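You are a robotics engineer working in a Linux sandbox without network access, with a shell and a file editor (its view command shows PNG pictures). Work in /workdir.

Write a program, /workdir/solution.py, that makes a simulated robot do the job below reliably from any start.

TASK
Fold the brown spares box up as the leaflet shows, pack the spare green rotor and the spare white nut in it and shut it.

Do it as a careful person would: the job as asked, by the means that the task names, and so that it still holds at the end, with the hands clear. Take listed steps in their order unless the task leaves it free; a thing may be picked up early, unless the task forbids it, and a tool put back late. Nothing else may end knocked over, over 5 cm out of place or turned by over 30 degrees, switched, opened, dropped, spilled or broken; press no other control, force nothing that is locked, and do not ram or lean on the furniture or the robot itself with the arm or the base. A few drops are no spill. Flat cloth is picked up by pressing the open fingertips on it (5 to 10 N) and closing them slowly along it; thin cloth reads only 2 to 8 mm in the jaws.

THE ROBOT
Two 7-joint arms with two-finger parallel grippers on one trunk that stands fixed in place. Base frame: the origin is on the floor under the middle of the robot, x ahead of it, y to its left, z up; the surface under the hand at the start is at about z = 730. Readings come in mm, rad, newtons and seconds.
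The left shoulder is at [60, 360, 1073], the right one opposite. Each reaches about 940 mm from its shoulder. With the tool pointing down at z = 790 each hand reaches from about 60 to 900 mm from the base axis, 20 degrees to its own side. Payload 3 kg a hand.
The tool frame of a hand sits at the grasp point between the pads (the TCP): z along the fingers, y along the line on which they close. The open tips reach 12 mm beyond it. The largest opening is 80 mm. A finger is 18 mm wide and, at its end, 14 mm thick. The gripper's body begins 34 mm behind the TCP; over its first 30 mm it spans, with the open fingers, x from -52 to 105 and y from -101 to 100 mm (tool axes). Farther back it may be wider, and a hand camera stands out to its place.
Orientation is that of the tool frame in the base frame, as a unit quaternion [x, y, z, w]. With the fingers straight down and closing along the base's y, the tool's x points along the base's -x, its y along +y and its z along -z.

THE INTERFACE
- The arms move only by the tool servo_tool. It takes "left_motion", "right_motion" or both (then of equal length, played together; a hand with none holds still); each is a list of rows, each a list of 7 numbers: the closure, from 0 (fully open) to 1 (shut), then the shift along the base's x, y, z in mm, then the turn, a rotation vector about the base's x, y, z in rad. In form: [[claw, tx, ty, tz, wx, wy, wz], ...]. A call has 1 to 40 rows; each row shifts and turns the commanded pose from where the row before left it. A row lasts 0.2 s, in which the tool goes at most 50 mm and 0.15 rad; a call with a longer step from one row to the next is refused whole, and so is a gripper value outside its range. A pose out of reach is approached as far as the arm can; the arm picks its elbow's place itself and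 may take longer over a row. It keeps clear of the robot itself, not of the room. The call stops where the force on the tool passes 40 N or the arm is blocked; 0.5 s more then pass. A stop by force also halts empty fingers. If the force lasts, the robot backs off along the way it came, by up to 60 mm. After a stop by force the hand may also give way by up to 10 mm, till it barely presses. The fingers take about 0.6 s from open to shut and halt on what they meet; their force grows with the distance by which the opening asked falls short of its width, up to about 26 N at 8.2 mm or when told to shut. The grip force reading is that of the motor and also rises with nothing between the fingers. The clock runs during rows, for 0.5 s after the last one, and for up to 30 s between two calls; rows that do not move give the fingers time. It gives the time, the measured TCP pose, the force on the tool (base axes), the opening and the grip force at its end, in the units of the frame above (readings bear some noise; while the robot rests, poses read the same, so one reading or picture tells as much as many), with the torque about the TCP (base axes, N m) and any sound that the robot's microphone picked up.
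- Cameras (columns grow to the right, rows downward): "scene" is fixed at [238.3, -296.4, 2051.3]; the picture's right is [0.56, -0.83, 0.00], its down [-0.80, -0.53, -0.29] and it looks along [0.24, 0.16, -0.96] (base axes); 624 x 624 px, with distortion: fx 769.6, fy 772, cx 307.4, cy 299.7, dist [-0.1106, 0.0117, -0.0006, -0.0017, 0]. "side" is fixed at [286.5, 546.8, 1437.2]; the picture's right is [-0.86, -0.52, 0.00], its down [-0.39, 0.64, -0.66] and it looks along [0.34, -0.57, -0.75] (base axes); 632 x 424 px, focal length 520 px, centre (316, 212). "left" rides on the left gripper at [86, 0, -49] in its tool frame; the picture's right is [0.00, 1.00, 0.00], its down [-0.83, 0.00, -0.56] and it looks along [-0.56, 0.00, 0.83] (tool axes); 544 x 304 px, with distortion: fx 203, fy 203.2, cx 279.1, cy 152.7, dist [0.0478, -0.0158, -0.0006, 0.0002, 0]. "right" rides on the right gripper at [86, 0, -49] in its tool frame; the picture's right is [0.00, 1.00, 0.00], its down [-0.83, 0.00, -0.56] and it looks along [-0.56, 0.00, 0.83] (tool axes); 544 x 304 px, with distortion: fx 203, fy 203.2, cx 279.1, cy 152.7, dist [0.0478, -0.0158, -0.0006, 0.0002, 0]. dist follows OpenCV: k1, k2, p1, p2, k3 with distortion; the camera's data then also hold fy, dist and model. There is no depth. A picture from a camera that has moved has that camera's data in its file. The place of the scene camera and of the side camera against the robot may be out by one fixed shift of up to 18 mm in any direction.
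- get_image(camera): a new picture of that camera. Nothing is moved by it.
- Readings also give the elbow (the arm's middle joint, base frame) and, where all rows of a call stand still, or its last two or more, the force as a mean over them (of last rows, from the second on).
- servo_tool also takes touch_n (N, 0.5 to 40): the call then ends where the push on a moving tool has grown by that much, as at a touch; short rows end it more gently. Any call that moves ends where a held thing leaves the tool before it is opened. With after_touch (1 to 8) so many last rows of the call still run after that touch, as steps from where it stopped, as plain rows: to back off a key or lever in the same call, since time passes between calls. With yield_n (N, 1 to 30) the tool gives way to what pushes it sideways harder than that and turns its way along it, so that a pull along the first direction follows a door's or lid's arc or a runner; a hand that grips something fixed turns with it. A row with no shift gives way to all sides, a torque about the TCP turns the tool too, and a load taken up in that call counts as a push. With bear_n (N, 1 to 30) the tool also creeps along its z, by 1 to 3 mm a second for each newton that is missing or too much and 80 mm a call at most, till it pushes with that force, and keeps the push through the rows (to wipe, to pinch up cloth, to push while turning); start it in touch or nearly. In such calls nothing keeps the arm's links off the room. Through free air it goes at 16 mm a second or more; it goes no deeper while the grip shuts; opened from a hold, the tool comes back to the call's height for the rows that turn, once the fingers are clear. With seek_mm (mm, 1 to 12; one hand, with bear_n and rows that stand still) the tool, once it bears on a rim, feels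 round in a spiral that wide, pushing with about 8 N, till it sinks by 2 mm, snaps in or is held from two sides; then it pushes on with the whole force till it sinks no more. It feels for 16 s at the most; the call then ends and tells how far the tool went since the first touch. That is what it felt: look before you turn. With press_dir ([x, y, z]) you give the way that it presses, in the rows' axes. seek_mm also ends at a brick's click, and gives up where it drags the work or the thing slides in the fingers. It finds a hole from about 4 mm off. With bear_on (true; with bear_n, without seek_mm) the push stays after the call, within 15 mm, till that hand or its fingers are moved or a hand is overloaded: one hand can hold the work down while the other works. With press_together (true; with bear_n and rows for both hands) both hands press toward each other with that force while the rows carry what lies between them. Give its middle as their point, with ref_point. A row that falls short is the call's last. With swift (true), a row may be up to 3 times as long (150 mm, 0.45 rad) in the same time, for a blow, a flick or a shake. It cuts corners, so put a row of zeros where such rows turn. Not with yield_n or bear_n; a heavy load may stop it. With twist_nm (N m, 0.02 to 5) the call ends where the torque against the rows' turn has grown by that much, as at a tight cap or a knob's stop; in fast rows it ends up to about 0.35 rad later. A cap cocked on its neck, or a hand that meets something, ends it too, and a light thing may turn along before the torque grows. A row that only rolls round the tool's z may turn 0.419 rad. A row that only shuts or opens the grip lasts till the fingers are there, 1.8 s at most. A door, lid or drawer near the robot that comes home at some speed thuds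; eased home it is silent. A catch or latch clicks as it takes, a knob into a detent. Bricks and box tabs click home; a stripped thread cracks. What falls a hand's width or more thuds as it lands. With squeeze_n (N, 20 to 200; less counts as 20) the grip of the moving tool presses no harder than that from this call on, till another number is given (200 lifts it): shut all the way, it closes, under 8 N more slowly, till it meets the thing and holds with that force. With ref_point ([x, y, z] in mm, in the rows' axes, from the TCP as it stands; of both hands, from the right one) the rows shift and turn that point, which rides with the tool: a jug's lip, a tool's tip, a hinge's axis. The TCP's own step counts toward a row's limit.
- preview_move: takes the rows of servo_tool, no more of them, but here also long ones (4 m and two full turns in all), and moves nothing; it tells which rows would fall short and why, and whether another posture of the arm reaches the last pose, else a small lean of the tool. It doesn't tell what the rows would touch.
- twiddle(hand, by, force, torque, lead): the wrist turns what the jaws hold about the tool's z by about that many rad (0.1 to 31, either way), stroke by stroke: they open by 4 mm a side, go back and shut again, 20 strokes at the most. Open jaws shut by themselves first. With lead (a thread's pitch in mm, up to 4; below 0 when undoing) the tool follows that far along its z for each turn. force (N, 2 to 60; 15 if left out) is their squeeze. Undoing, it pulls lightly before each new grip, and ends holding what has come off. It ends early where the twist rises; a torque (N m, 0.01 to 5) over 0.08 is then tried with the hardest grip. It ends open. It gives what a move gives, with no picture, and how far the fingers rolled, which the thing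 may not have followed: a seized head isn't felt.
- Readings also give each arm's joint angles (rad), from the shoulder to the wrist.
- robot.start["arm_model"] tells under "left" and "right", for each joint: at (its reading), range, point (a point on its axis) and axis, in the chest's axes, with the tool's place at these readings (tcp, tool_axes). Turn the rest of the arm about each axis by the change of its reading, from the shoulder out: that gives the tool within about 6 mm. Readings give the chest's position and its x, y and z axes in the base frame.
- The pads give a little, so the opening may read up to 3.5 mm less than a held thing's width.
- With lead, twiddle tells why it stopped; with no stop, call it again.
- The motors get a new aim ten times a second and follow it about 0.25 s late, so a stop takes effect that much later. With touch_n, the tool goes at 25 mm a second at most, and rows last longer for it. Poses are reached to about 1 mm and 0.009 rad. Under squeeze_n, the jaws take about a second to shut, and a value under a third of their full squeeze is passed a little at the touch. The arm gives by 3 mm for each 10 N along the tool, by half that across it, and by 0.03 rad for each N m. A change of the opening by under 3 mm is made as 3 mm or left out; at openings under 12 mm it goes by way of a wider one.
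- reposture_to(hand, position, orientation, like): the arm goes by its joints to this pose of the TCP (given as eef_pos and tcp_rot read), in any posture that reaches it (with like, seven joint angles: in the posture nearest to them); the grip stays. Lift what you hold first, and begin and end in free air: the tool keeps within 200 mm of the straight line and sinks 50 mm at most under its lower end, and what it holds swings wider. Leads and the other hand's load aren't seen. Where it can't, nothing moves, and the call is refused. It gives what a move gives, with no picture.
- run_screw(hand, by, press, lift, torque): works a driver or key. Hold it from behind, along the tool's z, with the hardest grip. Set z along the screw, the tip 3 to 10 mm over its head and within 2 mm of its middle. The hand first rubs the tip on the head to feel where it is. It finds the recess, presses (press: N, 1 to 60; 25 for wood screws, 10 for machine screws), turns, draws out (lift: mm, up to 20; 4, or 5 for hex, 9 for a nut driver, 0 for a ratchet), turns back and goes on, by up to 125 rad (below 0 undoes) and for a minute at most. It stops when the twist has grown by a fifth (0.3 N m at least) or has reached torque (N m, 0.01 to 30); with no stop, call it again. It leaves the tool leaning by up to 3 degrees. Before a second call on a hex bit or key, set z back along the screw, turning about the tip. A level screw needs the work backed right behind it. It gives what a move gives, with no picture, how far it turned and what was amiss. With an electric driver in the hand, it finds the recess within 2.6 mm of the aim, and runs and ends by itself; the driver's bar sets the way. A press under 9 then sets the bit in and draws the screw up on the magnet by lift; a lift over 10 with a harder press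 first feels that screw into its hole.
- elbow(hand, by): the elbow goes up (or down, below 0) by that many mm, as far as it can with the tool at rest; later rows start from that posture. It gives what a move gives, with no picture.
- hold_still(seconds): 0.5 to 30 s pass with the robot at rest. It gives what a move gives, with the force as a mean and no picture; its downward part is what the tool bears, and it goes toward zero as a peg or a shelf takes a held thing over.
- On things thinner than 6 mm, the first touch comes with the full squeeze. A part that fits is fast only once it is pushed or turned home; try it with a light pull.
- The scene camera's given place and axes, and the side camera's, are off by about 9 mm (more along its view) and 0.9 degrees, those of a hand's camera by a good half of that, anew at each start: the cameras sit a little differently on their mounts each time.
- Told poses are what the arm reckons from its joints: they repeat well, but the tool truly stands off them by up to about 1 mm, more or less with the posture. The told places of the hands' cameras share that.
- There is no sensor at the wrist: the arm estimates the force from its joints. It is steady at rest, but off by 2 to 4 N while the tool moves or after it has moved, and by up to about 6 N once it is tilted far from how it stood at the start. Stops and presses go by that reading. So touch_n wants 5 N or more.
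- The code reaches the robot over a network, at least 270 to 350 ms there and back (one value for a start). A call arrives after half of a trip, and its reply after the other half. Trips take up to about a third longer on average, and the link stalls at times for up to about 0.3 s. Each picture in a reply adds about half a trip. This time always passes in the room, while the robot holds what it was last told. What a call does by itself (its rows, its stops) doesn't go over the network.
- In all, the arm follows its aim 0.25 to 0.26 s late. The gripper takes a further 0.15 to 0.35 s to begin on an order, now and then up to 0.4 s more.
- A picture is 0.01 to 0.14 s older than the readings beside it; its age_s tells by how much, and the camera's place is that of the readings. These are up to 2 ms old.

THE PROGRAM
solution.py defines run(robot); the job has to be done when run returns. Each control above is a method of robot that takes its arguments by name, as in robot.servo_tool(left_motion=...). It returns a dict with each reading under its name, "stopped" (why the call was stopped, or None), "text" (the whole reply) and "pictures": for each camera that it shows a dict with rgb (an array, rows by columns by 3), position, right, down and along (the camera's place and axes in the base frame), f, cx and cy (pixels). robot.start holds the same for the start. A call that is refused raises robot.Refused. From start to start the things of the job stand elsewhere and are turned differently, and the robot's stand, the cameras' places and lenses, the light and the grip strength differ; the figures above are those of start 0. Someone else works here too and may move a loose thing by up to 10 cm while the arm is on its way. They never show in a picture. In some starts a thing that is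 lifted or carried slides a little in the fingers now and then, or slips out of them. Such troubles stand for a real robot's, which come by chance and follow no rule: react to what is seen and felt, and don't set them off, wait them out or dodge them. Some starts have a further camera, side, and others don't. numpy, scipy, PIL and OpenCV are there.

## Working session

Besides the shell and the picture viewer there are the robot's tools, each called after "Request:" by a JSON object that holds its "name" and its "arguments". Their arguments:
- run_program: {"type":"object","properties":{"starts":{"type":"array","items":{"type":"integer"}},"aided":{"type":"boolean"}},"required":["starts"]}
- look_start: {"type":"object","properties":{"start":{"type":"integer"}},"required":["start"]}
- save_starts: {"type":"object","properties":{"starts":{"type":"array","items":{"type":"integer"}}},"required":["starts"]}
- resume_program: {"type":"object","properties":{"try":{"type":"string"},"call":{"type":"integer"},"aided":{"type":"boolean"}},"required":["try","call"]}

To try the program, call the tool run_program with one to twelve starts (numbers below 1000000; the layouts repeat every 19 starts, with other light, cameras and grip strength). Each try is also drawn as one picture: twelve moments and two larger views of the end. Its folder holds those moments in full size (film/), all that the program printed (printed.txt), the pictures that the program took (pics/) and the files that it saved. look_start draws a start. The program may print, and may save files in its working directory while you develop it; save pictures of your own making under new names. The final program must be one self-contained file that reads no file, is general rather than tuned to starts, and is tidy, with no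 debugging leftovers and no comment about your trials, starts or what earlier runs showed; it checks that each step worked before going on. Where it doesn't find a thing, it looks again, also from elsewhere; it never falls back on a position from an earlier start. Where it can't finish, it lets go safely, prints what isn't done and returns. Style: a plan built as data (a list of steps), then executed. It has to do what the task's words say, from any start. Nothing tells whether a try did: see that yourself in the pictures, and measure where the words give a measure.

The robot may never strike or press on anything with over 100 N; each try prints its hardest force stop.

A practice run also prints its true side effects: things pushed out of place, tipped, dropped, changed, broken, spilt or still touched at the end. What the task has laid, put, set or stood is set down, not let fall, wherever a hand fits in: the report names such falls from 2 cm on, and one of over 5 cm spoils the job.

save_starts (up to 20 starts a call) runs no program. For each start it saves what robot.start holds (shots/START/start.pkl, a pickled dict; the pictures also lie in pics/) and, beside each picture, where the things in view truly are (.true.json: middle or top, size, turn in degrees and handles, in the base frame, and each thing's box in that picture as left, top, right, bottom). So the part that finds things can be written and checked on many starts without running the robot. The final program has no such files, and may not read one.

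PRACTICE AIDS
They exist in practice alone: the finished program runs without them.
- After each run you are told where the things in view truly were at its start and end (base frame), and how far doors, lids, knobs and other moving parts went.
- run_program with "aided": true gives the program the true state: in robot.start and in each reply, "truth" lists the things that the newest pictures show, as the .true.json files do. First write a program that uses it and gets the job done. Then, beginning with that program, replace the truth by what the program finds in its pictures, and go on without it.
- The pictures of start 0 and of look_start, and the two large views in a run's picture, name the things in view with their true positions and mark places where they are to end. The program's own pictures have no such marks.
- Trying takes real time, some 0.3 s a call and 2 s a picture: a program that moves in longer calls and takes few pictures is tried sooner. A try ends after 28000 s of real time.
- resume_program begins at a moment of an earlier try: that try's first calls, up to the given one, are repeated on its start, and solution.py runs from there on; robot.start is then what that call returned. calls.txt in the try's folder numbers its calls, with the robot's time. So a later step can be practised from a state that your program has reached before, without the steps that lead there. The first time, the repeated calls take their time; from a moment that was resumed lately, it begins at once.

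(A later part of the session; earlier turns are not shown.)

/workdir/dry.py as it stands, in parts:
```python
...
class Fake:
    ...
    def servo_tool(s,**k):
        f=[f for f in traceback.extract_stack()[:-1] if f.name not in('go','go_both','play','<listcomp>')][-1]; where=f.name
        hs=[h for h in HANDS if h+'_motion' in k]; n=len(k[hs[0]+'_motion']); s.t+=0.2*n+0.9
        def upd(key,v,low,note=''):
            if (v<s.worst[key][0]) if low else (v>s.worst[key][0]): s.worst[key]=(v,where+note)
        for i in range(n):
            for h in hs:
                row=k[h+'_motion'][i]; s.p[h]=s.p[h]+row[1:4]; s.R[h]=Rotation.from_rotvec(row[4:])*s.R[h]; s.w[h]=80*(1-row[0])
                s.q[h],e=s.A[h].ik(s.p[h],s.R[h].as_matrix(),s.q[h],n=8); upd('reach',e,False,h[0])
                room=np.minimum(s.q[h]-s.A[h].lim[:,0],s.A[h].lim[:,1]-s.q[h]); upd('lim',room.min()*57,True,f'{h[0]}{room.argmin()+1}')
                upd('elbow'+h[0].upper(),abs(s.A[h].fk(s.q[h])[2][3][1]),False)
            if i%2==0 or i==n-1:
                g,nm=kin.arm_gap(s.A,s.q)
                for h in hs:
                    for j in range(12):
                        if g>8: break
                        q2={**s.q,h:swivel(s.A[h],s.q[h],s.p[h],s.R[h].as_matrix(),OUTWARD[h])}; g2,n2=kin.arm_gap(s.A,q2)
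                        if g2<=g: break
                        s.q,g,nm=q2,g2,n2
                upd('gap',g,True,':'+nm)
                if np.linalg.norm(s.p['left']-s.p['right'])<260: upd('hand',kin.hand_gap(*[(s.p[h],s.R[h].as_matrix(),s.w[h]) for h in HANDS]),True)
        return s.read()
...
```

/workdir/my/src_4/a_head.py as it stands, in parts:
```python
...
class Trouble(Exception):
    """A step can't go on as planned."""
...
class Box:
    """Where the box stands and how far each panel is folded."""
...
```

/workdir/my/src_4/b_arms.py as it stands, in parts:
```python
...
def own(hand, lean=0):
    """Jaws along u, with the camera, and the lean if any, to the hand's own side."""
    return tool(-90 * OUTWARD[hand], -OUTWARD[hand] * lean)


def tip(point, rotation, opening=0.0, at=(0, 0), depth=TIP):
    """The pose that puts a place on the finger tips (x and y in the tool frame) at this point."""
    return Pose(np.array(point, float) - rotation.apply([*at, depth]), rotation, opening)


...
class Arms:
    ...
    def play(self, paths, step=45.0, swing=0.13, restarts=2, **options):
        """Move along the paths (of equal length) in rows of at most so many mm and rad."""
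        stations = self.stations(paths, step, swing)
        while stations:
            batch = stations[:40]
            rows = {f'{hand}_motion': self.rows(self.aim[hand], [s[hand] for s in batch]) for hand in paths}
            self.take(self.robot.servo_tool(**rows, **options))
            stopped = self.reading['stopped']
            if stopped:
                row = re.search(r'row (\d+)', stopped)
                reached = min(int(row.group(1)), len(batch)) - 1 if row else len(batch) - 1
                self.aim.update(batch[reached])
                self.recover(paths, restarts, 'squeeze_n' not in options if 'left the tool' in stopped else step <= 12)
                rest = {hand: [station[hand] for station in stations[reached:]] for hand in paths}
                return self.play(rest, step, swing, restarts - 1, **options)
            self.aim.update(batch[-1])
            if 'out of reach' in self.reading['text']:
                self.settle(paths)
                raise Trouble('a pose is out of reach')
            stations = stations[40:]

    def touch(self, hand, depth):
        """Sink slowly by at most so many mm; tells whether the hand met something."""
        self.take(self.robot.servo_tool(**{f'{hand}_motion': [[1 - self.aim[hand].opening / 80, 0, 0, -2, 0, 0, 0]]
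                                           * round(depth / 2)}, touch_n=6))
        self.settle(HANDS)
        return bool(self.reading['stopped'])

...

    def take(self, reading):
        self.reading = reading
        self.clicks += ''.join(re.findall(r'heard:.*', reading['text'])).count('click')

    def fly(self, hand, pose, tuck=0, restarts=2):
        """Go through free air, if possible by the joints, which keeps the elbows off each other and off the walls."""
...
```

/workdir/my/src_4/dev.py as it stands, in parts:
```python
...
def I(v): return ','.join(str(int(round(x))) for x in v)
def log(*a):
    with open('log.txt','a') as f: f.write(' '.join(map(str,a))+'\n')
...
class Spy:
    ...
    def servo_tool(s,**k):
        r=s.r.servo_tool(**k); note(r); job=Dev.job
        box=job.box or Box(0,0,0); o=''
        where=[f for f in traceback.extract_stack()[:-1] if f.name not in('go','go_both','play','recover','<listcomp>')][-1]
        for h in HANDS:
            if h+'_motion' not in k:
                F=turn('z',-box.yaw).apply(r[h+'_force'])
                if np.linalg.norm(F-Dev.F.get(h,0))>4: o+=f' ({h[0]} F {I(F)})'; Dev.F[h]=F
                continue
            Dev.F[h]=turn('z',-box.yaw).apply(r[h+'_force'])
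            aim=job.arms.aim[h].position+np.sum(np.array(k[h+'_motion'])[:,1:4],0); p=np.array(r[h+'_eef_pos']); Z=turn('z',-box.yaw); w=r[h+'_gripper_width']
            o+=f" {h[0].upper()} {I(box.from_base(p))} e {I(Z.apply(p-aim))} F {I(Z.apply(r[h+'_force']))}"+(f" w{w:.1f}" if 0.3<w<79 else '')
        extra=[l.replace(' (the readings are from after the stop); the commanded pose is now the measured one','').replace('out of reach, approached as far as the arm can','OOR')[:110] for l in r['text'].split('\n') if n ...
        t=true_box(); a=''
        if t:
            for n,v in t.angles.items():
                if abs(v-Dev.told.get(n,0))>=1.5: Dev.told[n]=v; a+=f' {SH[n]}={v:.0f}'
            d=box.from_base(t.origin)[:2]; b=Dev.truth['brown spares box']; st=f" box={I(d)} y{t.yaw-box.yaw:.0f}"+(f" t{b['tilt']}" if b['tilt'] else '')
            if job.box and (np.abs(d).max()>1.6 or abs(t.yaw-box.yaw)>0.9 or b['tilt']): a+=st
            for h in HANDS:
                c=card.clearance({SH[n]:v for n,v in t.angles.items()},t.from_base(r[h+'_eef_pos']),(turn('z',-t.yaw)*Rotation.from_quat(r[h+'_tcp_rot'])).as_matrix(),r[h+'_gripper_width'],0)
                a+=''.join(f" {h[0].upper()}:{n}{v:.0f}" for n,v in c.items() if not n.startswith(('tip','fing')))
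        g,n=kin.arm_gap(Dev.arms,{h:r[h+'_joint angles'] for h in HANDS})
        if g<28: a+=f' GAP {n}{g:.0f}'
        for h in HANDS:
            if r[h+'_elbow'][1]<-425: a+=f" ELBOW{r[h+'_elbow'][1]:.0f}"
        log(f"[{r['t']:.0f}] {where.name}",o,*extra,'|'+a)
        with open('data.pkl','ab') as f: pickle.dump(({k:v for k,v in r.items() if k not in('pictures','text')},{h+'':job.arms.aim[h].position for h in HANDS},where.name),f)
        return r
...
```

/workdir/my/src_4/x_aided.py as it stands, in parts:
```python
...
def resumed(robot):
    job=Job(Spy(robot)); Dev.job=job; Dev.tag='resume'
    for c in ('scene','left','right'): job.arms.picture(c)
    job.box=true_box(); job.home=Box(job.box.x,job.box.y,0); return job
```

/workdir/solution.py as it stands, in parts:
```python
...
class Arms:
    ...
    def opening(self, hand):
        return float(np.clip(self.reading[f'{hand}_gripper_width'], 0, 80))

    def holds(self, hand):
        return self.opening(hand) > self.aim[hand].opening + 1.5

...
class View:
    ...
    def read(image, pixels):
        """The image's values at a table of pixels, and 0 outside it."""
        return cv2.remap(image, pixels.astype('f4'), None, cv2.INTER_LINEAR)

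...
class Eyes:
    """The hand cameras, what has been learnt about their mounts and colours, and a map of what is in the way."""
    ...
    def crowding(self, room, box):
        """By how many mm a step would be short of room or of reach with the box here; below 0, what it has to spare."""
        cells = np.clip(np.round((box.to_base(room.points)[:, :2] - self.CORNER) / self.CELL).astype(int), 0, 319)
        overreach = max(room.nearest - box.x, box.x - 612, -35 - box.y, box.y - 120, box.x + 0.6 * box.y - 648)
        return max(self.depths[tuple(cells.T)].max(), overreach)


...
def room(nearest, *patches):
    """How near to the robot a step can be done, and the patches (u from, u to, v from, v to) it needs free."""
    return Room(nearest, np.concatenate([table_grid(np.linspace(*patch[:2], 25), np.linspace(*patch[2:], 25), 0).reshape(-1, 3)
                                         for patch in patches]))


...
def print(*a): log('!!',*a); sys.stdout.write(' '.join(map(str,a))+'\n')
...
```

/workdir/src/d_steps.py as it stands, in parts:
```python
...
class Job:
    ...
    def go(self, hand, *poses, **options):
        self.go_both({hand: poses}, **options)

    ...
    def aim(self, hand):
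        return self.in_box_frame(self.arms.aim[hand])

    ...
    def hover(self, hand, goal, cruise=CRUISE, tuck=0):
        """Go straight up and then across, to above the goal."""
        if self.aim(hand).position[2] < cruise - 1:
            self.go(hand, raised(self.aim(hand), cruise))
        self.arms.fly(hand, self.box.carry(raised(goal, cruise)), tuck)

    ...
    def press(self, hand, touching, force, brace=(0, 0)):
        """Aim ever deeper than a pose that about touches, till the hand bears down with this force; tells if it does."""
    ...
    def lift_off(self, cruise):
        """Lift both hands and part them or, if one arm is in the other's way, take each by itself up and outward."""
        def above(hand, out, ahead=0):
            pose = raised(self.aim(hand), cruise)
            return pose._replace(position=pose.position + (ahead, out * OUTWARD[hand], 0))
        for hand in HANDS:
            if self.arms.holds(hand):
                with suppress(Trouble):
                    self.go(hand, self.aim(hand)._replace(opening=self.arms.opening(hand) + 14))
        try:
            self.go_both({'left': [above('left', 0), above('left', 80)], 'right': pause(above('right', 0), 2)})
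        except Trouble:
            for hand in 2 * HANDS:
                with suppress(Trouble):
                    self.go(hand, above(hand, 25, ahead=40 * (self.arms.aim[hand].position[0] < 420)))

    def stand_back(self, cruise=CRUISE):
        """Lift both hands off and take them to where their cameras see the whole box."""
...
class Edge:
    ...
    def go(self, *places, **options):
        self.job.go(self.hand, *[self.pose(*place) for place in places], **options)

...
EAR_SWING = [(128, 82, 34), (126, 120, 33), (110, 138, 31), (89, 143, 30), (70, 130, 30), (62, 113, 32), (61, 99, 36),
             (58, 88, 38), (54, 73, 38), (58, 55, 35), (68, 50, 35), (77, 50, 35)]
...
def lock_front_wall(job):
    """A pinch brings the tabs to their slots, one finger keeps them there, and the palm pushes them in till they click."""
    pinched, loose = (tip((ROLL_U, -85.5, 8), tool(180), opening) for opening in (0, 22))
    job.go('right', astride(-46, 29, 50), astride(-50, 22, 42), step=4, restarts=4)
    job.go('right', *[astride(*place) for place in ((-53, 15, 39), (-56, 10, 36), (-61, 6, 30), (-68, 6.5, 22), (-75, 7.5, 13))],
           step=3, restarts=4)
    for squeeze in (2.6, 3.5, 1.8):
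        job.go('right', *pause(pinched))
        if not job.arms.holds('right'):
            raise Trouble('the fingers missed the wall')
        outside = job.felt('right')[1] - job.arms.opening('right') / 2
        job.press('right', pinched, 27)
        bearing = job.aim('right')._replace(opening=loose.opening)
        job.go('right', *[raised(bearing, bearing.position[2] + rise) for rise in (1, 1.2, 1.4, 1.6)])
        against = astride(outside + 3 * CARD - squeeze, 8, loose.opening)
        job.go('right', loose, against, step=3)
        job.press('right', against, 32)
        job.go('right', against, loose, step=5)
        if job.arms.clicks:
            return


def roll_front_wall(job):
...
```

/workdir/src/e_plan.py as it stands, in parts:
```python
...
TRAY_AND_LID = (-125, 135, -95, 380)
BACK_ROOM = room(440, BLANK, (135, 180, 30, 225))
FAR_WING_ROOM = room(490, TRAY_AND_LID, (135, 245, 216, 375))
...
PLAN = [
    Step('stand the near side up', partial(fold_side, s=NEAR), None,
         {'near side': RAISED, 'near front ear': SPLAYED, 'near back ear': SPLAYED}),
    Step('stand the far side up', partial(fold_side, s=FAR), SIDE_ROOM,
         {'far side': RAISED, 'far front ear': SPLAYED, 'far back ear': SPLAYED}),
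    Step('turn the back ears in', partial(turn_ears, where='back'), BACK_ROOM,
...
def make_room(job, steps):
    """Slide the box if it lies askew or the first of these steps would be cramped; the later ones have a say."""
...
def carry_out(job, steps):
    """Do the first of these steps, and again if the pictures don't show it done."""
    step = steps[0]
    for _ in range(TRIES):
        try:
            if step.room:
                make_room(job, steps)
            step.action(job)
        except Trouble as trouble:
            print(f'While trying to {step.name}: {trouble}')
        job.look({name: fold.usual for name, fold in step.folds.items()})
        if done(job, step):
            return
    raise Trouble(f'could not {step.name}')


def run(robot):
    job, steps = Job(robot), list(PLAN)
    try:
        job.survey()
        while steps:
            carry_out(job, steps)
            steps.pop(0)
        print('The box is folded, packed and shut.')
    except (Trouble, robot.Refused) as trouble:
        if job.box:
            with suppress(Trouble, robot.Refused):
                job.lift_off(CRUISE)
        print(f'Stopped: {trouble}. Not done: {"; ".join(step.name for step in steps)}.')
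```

```bash
cd /workdir && my/L | grep -v reposture | cut -c1-260
```

```text
/workdir/runs/112_start44/
[146] fly  L -129,83,125 e -1,1,0 F -1,2,0 | RS=92 RF=-39 RB=-39 LS=90 LF=-41 LB=-41
left 445 110 every row is in reach
[148] fly  L -128,82,126 e 0,0,1 F -2,3,0 | box=-11,1 y-0
left 455 110 every row is in reach
[150] fly  L -128,82,126 e 0,0,0 F -2,3,0 | box=-21,1 y-0
left 465 110 every row is in reach
left 475 110 every row is in reach
left 485 120 every row is in reach
left 445 60 every row is in reach
left 455 60 every row is in reach
left 440 20 every row is in reach
[160] lift_off  L -133,74,125 e -1,1,0 F -1,1,0 R 2,-138,192 e 0,0,0 F 0,-1,1 | box=0,2 y-0
[165] stand_back  L 66,300,192 e 0,0,0 F -1,1,-1 R 0,-140,192 e 0,0,0 F 1,0,1 | box=0,2 y-0
right 440 -35 every row is in reach
right 455 -35 every row is in reach
right 440 0 every row is in reach
```

```bash
cd /workdir && cat > src/t.py <<'EOF'
def run(robot):
    job=resumed(robot,'111_start44')
    def trial(hand,toward,x,y):
        job.box=Box(x,y,0)
        way=[tip((-u,toward*v,55),own(hand)) for u,v,z in EAR_SWING[:6]]
        try:
            job.hover(hand,way[0]); job.go(hand,*way,restarts=0); o='ok'
        except Trouble as t: o=str(t)[:90]
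        r=job.arms.reading; log('##',hand,x,y,o,I(r[hand+'_eef_pos']),I(np.degrees(r[hand+'_joint angles'])))
        job.arms.fly(hand,tip((420,toward*150,900),own(hand)))
    for x,y in ((485,120),(475,110),(465,110),(455,110),(460,60),(450,60),(440,60),(440,20),(428,20)): trial('left',1,x,y)
    job.box=Box(444,109,0); job.stand_back()
    for x,y in ((440,-35),(428,-35)): trial('right',-1,x,y)
EOF
./B t
```

```text
(no output)
```

Request:
{"name": "resume_program", "arguments": {"try": "111_start44", "call": 65}}

```text
start 44: the program ran to its end; ended at 221 s after 42 calls; force stops 0; side effects: none; picture: runs/113_start44/film.png
truly, at the start (base frame, mm): brown spares box middle [511.0, 91.0, 731.0], turned -6.0 degrees; spare green rotor middle [403.0, -259.0, 746.0], turned 165.0 degrees; brown spares box inside top [511.0, 93.0, 733.0], turned -6.0 degrees; spare white nut middle [475.0, -195.0, 743.0], turned 135.0 degrees; brown spares box back wall middle [522.0, 204.0, 731.0], turned to -0.0 degrees (shut 90.0, open 0.0); brown spares box right back ear middle [642.0, 191.0, 731.0], turned to 0.0 degrees (shut 90.0, open 0.0); brown spares box lid middle [533.0, 312.0, 731.0], turned to 0.0 degrees (shut 90.0, open 0.0); brown spares box right lid wing middle [644.0, 303.0, 731.0], turned to 0.0 degrees (shut 90.0, open 0.0); grey tray middle [431.0, -239.0, 735.0], turned 135.0 degrees; brown spares box right side middle [631.0, 79.0, 731.0], turned to 0.0 degrees (shut 90.0, open 0.0); brown spares box left back ear middle [402.0, 216.0, 731.0], turned to 0.0 degrees (shut 90.0, open 0.0); yellow t-shirt middle [829.0, -353.0, 765.0], its own corners (two of the hem, then the upper outer ends) [[910.0, -358.0, 732.0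], [834.0, -376.0, 731.0], [813.0, -255.0, 731.0], [890.0, -426.0, 733.0]], the middle of its top edge [737.0, -300.0, 732.0], 17% lying open; brown spares box left lid wing middle [424.0, 326.0, 731.0], turned to 0.0 degrees (shut 90.0, open 0.0); brown spares box left side middle [391.0, 104.0, 731.0], turned to 0.0 degrees (shut 90.0, open 0.0); brown spares box lid flap middle [544.0, 414.0, 731.0], turned to 0.0 degrees (shut 90.0, open 0.0); brown spares box inner wall middle [494.0, -75.0, 731.0], turned to -0.0 degrees (shut 90.0, open 0.0)
truly, at the end (base frame, mm): brown spares box middle [444.0, 111.0, 732.0], turned 0.0 degrees; spare green rotor middle [403.0, -259.0, 746.0], turned 165.0 degrees; brown spares box inside top [444.0, 112.0, 733.0], turned 0.0 degrees; spare white nut middle [475.0, -195.0, 743.0], turned 135.0 degrees; grey tray middle [431.0, -239.0, 735.0], turned 135.0 degrees; brown spares box lid flap middle [446.0, 435.0, 731.0], turned to 0.0 degrees (shut 90.0, open 0.0); brown spares box inner wall middle [443.0, -57.0, 732.0], turned to -0.0 degrees (shut 90.0, open 0.0); brown spares box right lid wing middle [556.0, 334.0, 732.0], turned to 0.1 degrees (shut 90.0, open 0.0); brown spares box lid middle [445.0, 332.0, 731.0], turned to 0.0 degrees (shut 90.0, open 0.0); brown spares box wall top middle [443.0, -30.0, 732.0], turned to -0.0 degrees (shut 90.0, open 0.0); brown spares box front wall middle [443.0, -3.0, 732.0], turned to 0.0 degrees (shut 90.0, open 0.0); brown spares box left front ear middle [327.0, 4.0, 756.0], turned to -40.8 degrees (shut 90.0, open 0.0); brown spares box right front ear middle [557.0, 1.0, 756.0], turned to -39.3 degrees (shut 90.0, open 0.0); brown spares box right back ear middle [557.0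, 216.0, 756.0], turned to -39.3 degrees (shut 90.0, open 0.0); brown spares box left lid wing middle [335.0, 336.0, 732.0], turned to 0.1 degrees (shut 90.0, open 0.0); brown spares box back wall middle [445.0, 224.0, 732.0], turned to -0.0 degrees (shut 90.0, open 0.0)
truly, parts that move: brown spares box back wall turns from 90 (shut) to 0 (open) degrees: -0 at the start, -0 to -0 on the way, -0 at the end; brown spares box right back ear turns from 90 (shut) to 0 (open) degrees: 0 at the start, -39.3 to 0 on the way, -39.3 at the end; brown spares box lid turns from 90 (shut) to 0 (open) degrees: 0 at the start, 0 to 0 on the way, 0 at the end; brown spares box right lid wing turns from 90 (shut) to 0 (open) degrees: 0 at the start, 0 to 0.1 on the way, 0.1 at the end; brown spares box right side turns from 90 (shut) to 0 (open) degrees: 0 at the start, 0 to 91.9 on the way, 91.9 at the end; brown spares box left back ear turns from 90 (shut) to 0 (open) degrees: 0 at the start, -40.9 to 0 on the way, -40.9 at the end; brown spares box left lid wing turns from 90 (shut) to 0 (open) degrees: 0 at the start, 0 to 0.1 on the way, 0.1 at the end; brown spares box left side turns from 90 (shut) to 0 (open) degrees: 0 at the start, 0 to 90 on the way, 90 at the end
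```

```bash
cd /workdir && grep "^##" $(ls -d runs/* | tail -1)/log.txt | cut -c1-260
```

```text
## left 485 120 ok 423,233,796 -56,32,62,151,-68,31,-23
## left 475 110 ok 412,223,796 -50,27,58,153,-64,25,-23
## left 465 110 ok 402,222,796 -36,18,47,156,-50,17,-32
## left 455 110 ok 393,223,796 -23,13,36,160,-40,12,-39
## left 460 60 ok 398,173,797 -46,32,61,151,-68,30,-14
## left 450 60 ok 388,174,797 -46,30,62,153,-68,29,-13
## left 440 60 ok 378,173,797 -33,20,51,156,-56,19,-20
## left 440 20 ok 378,134,796 -38,32,61,151,-67,30,-8
## left 428 20 ok 366,133,797 -39,31,61,152,-67,29,-6
## right 440 -35 ok 378,-148,797 51,12,-14,158,14,11,-67
## right 428 -35 ok 366,-148,796 53,11,-15,159,16,10,-67
```

```bash
cd /workdir && cat my/chain.py | cut -c1-220; ls runs/*/eyes.pkl | sed 's/.*start//; s#/.*##' | awk '{print $1%19}' | sort -n | uniq | tr '\n' ' '; ls my/*.pkl shots/0
```

```text
import numpy as np
from scipy.optimize import fsolve
M=lambda t: t if t<12 else 0.425*t+6.9
def pts(a,b,c,d):
    P=[np.array([-89,1.5])]; t=0
    for ang,L in ((a,48),(b,7),(c,d)):
        t+=ang; P.append(P[-1]+L*np.array([-np.cos(np.radians(t)),np.sin(np.radians(t))]))
    return P
for a,beta in ((10,-40),(20,-20),(30,-5),(40,3),(50,8),(60,12),(70,16),(80,20),(90,25),(90,35),(90,45),(90,55),(90,65),(90,75),(90,85)):
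    d=47 if a<50 else 40
    f=np.array([np.cos(np.radians(beta)),-np.sin(np.radians(beta))])
    def eq(x):
        P=pts(a,x[0],x[1],d); m=[(P[3]-p)[1]*f[0]-(P[3]-p)[0]*f[1] for p in P[:3]]
        return [m[0]*x[2]-M(a),m[1]*x[2]-M(x[0]),m[2]*x[2]-M(x[1])]
    x=fsolve(eq,[a/2,a/2,0.4]); P=pts(a,x[0],x[1],d); F=x[2]*7.3
    print(a,beta,np.round(x[:2]),'tot',round(a+x[0]+x[1]),'C',np.round(P[3]),'F',np.round(F*f,1),'tip',round(F*(f[0]*P[3][1]+f[1]*(89-P[3][0]))/1000,2))
0 1 2 3 4 5 6 7 8 9 10 11 12 13 14 15 18 my/cal.pkl

shots/0:
pics
start.pkl
```

```bash
cd /workdir && python3 - <<'EOF'
p='src/e_plan.py'; s=open(p).read()
s=s.replace("BACK_ROOM = room(440,","BACK_ROOM = room(470,"); open(p,'w').write(s)
p='src/d_steps.py'; s=open(p).read()
a='''            if self.arms.holds(hand):
                with suppress(Trouble):
                    self.go(hand, self.aim(hand)._replace(opening=self.arms.opening(hand) + 14))
'''
assert a in s
s=s.replace(a,'''            if self.arms.holds(hand) and self.aim(hand).opening < 20:
                with suppress(Trouble):
                    self.go(hand, self.aim(hand)._replace(opening=min(self.arms.opening(hand) + 14, 80)))
''')
open(p,'w').write(s)
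EOF
./B; cat > my/homes.py <<'EOF'
import sys,pickle,glob,re,numpy as np; sys.path.insert(0,'/workdir')
import solution as S
from multiprocessing import Pool
S.log=lambda *a:None
def one(d):
    m=re.search(r'>> survey at (-?\d+),(-?\d+) y(\S+)',open(d+'/log.txt').read())
    if not m: return None
    class J: pass
    j=J(); j.eyes=S.Eyes(None); j.eyes.depths=pickle.load(open(d+'/eyes.pkl','rb'))[2]; j.box=S.Box(*map(float,m.groups())); j.look=lambda e:None; o=[]
    def sl(job,home): job.box=home; o.append(f'->{home.x},{home.y}')
    S.slide=sl
    for k,st in enumerate(S.PLAN):
        if st.room: S.make_room(j,S.PLAN[k:]); o.append(f'{j.eyes.crowding(st.room,j.box):.0f}')
    return int(d.split('start')[1])%19,d[5:],' '.join(o)
D=[d for d in sorted(glob.glob('runs/*')) if d[5:8]>=(sys.argv[1] if len(sys.argv)>1 else '080') and glob.glob(d+'/eyes.pkl') and glob.glob(d+'/log.txt')]
for r in sorted(r for r in Pool(4).map(one,D) if r): print(*r)
EOF
python3 my/homes.py
```

```text
0 096_start38 ->535,30 -31 -42 -15 -15 -45 -13 -45 -45
0 099_start38 ->535,30 -31 -42 -15 -15 -45 -13 -45 -45
0 101_start38 ->535,30 -31 -42 -15 -15 -45 -13 -45 -45
1 096_start39 ->535,25 -42 -42 -15 -15 -39 -13 -45 -45
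1 099_start39 ->535,25 -42 -42 -15 -15 -41 -13 -45 -45
1 101_start39 ->535,25 -42 -42 -15 -15 -39 -13 -45 -45
2 096_start40 ->500,70 -11 -30 -13 -13 -10 ->535,20 -13 -45 -45
2 099_start40 ->500,70 -11 -30 -13 -13 -10 ->535,20 -13 -45 -45
2 101_start40 ->500,70 -11 -30 -13 -13 -10 ->535,20 -13 -45 -45
3 096_start41 -15 -15 ->565,35 -15 -15 -38 -38 -38 -38
4 096_start42 ->450,20 -15 ->505,20 -23 -23 -23 -15 ->535,20 -13 -38 -38
4 099_start42 ->450,20 -15 ->505,20 -23 -23 -23 -15 ->535,20 -13 -38 -38
4 101_start42 ->450,20 -15 ->505,20 -23 -23 -23 -15 ->535,20 -13 -38 -38
5 080_start5 ->445,0 -13 ->495,20 -4 -27 -27 -5 ->535,15 -13 -13 -13
5 096_start43 ->450,-20 -15 ->495,20 -8 -30 -30 -5 ->535,20 -13 -15 -15
6 082_start6 ->440,95 -11 ->495,90 -25 -4 -4 -5 ->535,20 -13 -22 -22
6 111_start44 ->440,105 -12 ->495,90 -25 -4 -4 -5 ->535,20 -13 -22 -22
7 088_start7 ->600,20 -8 -8 -8 -8 -12 -12 -12 -12
7 111_start45 ->600,20 -8 -8 -8 -8 -12 -12 -12 -12
8 111_start46 ->525,75 -11 -45 -13 -13 -35 -3 -35 -35
9 082_start9 ->495,110 -5 -10 -10 -10 -5 ->535,20 -13 -45 -45
9 111_start47 ->495,110 -8 -10 -10 -10 -5 ->535,20 -13 -45 -45
10 084_start10 ->475,-20 -8 -5 -15 -15 ->525,5 -9 -3 -21 -21
10 088_start10 ->475,-20 -8 -5 -15 -15 ->525,5 -9 -3 -21 -21
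10 107_start29 ->475,-20 -11 -5 -15 -15 ->525,5 -9 -3 -23 -23
10 111_start48 ->475,-15 -8 -5 -20 -20 ->525,5 -9 -3 -19 -19
11 107_start30 ->555,55 -15 -15 -15 -15 -27 -27 -27 -27
12 107_start31 -28 -28 -15 -15 -32 -4 -32 -32
13 088_start13 ->555,20 -15 -15 -15 -15 -27 -27 -27 -27
13 107_start32 ->560,20 -15 -15 -15 -15 -31 -31 -31 -31
14 107_start33 ->540,65 -15 -50 -15 -15 -50 -18 -50 -50
15 107_start34 ->535,20 -42 -42 -32 -32 -45 -13 -45 -45
15 111_start53 ->535,20 -42 -42 -32 -32 -45 -13 -45 -45
18 084_start18 ->535,20 -25 -42 -38 -38 -15 -13 -45 -45
```

```bash
cd /workdir && for t in 111_start45 111_start48 111_start47; do my/G $t "^== roll" 1,60 | grep -A12 -m1 "lock_front" | cut -c1-150; echo; done
```

```text
(no output)
```

```bash
cd /workdir && for t in 111_start45 111_start48 111_start47; do grep -A11 -m1 "lock_front" runs/$t/log.txt | cut -c1-150; echo; done; cat my/T | head -30 | cut -c1-200
```

```text
[306] lock_front_wall  R 50,-70,34 e 0,1,1 F 1,1,4 w43.8 | FW=87 WT=60 IW=74 RS=86 RF=89 LS=86 LF=89
[309] lock_front_wall  R 51,-83,20 e 1,-2,0 F 0,-2,3 w14.1 | FW=90 WT=65 IW=108 RS=88 LS=88 R:body-WT-0 R:body-IW-0
[311] lock_front_wall  R 50,-86,20 e 0,0,0 F 3,1,0 w9.3 | IW=115 R:body-WT-0 R:body-IW-0
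[312] press  R 50,-86,20 e 3,1,10 F 3,0,18 w9.3 | R:body-WT-0 R:body-IW-0
[314] press  R 50,-86,20 e 4,2,14 F 2,1,24 w9.3 | R:body-WT-0 R:body-IW-0
[315] lock_front_wall  R 50,-86,19 e 4,2,12 F 4,1,21 w22.5 | WT=72 IW=99 L:body-LB-0
[318] lock_front_wall  R 49,-93,20 e -1,2,0 F 0,7,0 w23.1 | WT=69 IW=111 L:body-LB-0 R:body-WT-0 R:body-IW-0
[319] press  R 49,-93,19 e 2,4,9 F 0,7,15 w22.5 | WT=75 IW=105 L:body-LB-0 R:body-WT-0 R:body-IW-0
[321] press  R 49,-92,18 e 4,5,15 F 1,7,26 w22.2 heard: click, click | WT=82 IW=98 L:body-LB-0 R:body-WT-0 R:body-IW-0
[323] lock_front_wall  R 49,-86,20 e -1,0,0 F 0,0,0 w22.2 | L:body-LB-0
[327] roll_front_wall  R 50,-86,125 e 0,0,0 F 0,-1,0 w78.0 | L:body-LB-0
[329] lift_off  L -20,198,125 e -1,0,0 F 1,0,1 R 50,-86,125 e 0,0,0 F 1,-1,0 w78.0 |

[303] lock_front_wall  R 51,-71,35 e 1,0,2 F -1,0,3 w42.0 | WT=63 IW=69 RS=87 LS=87
[306] lock_front_wall  R 52,-84,20 e 2,-2,1 F 1,-7,3 w14.0 | WT=69 IW=104 RS=88 RF=91 LS=88 LF=91
[308] lock_front_wall  R 52,-86,20 e 2,-1,0 F 3,-4,0 w9.2 | IW=112 L:body-LB-0
[309] press  (l F 1,6,25) R 52,-86,19 e 4,1,10 F 1,-3,22 w9.2 | RF=90 LF=90 L:body-LB-1 R:body-WT-0 R:body-IW-0
[310] press  R 52,-86,19 e 5,1,11 F 0,-4,26 w9.3 | FW=90 L:body-LB-1 R:body-WT-0 R:body-IW-0
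[312] lock_front_wall  R 51,-86,19 e 4,2,10 F 1,-4,23 w22.3 | IW=109 L:body-LB-1 R:body-WT-0 R:body-IW-0
[314] lock_front_wall  R 51,-93,20 e 1,2,0 F 2,4,-1 w23.1 | WT=66 IW=113 L:body-LB-1 R:body-WT-0 R:body-IW-0
[316] press  R 51,-93,18 e 3,4,8 F 3,5,18 w22.6 heard: click, click | WT=81 IW=99 L:body-LB-1 R:body-WT-0 R:body-IW-0
[317] press  R 50,-93,18 e 4,5,13 F 6,6,28 w22.6 | L:body-LB-1 R:body-WT-0 R:body-IW-0
[319] lock_front_wall  R 51,-86,20 e 1,0,0 F 2,-1,0 w22.3 | L:body-LB-1
[323] roll_front_wall  R 51,-85,125 e 1,0,0 F 0,0,-2 w77.9 | L:body-LB-1
[325] lift_off  L -19,198,125 e 1,-1,0 F 2,0,-1 R 51,-86,126 e 1,0,1 F 0,0,-2 w77.9 |

[301] lock_front_wall  R 50,-70,35 e 0,1,2 F 1,1,5 w42.2 | FW=89 WT=74 IW=58 RS=88 RF=92 LS=88 LF=92
[304] lock_front_wall  R 50,-79,21 e 0,2,2 F 0,3,3 w22.9 | WT=89 IW=73 RS=90 RF=90 LS=90 LF=90 L:body-LB-0
[305] lock_front_wall  R 49,-83,21 e -1,2,1 F -1,3,3 w17.1 | WT=76 IW=93 L:body-LB-0
[308] press  R 50,-87,19 e 2,1,9 F -2,-4,21 w9.3 heard: click, click | WT=80 IW=100 L:body-LB-0
[309] press  R 50,-87,18 e 3,1,12 F 0,-4,25 w9.3 | L:body-LB-0 R:body-WT-0 R:body-IW-0
[310] press  R 50,-87,18 e 3,2,13 F -1,-4,27 w9.3 | L:body-LB-0 R:body-WT-1 R:body-IW-1
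[312] lock_front_wall  R 49,-86,17 e 3,2,11 F 2,-1,22 w22.3 | WT=89 IW=90 L:body-LB-0 R:body-FW-0 R:body-WT-0 R:body-IW-0
[314] lock_front_wall  R 50,-94,20 e 0,2,1 F 0,7,-2 w23.2 | L:body-LB-0
[316] press  R 49,-94,17 e 2,4,7 F 1,7,13 w23.6 | L:body-LB-0 R:body-FW-0 R:body-WT-0 R:body-IW-0
[317] press  R 49,-94,17 e 3,6,14 F 2,7,25 w23.2 | L:body-LB-0 R:body-FW-0 R:body-WT-0 R:body-IW-0
[319] lock_front_wall  (l F 1,1,28) R 51,-86,20 e 1,0,1 F 0,-1,0 w22.3 | L:body-LB-0
[322] roll_front_wall  R 50,-86,126 e 0,0,1 F 1,-1,-2 w78.1 | L:body-LB-0

#!/usr/bin/env python3
# my/T try: tab position during the lock
import sys,glob,pickle,numpy as np
for d in sorted(glob.glob('/workdir/runs/'+sys.argv[1]+'*')):
    print(d.split('/')[-1]); f=open(d+'/data.pkl','rb'); T={}; last=None; n=0; CK=[l.split()[0] for l in open(d+'/log.txt') if 'heard: click' in l]
    while True:
        try: r,aim,w=pickle.load(f)
        except EOFError: break
        for t in r.get('truth') or []: T[t['name']]=t
        try: a,b,c=[T['brown spares box '+k]['now'] for k in ('front wall','wall top','inner wall')]
        except KeyError: continue
        if a+b+c<255: continue
        h=np.radians(np.cumsum([a,b,c])); L=np.array([48,7,49])
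        v=-89-L@np.cos(h); z=1.5+L@np.sin(h); ck=f"[{r['t']:.0f}]" in CK
        key=(round(v,1),round(z,1),round(r['right_gripper_width']))
        if key!=last or ck: print(f" {r['t']:.0f} {w[:5]} FW{a:.1f} WT{b:.1f} IW{c:.1f} tab v{v:.1f} z{z:.1f} w{r['right_gripper_width']} Fz{r['right_force'][2]:.0f}",'CLICK'*ck)
        last=key; n+=1 if (n or ck) else 0
        if n>int(sys.argv[2]) if len(sys.argv)>2 else n>1: break
```

```bash
cd /workdir && python3 - <<'EOF'
def rep(a,b):
    global s
    assert s.count(a)==1,(a,s.count(a)); s=s.replace(a,b)
p='src/d_steps.py'; s=open(p).read()
rep('''        if job.arms.clicks:
            return
''','''        if job.arms.clicks:
            job.press('right', loose, 24)
            return job.go('right', loose, step=5)
''')
open(p,'w').write(s)
p='src/b_arms.py'; s=open(p).read()
rep("self.take(self.robot.servo_tool(**rows, **options))","self.servo(**rows, **options)")
rep('''        self.take(self.robot.servo_tool(**{f'{hand}_motion': [[1 - self.aim[hand].opening / 80, 0, 0, -2, 0, 0, 0]]
                                           * round(depth / 2)}, touch_n=6))
''','''        row = [1 - self.aim[hand].opening / 80, 0, 0, -2, 0, 0, 0]
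        self.servo(**{f'{hand}_motion': [row] * round(depth / 2)}, touch_n=6)
''')
rep('''    def take(self, reading):
''','''    def servo(self, **arguments):
        try:
            self.take(self.robot.servo_tool(**arguments))
        except self.robot.Refused as refusal:
            raise Trouble(refusal) from refusal

    def take(self, reading):
''')
open(p,'w').write(s)
p='src/e_plan.py'; s=open(p).read()
rep("except (Trouble, robot.Refused) as trouble:","except Trouble as trouble:")
rep("with suppress(Trouble, robot.Refused):","with suppress(Trouble):")
open(p,'w').write(s)
p='src/dev.py'; s=open(p).read()
rep("'go','go_both','play','recover',","'go','go_both','play','servo','recover',")
open(p,'w').write(s)
p='dry.py'; s=open(p).read()
rep("'go','go_both','play','<listcomp>'","'go','go_both','play','servo','<listcomp>'")
open(p,'w').write(s)
EOF
./B && python3 dry.py 495,90 | cut -c1-150
```

```text
--- box 495.0 90.0
survey                    18s  sink 52 (flyl<pictures_from)
stand the near side up    48s  hand 7 (pry)
slide                     18s  gap 31 (lift_off:l6/l7) hand 7 (lift_off)
stand the far side up     48s  gap 44 (sweep:l6/knob) hand 3 (sweep)
roll the front wall over  96s  hand 3 (push_front_wall_over) elbowR 411 (lift_inner_wall)
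pack the rotor            29s  sink 30 (flyr<seen_from)
pack the nut              28s  sink 30 (flyr<seen_from)
shut the lid              38s  elbowL 655 (tuck_flap_in)
total 555
```

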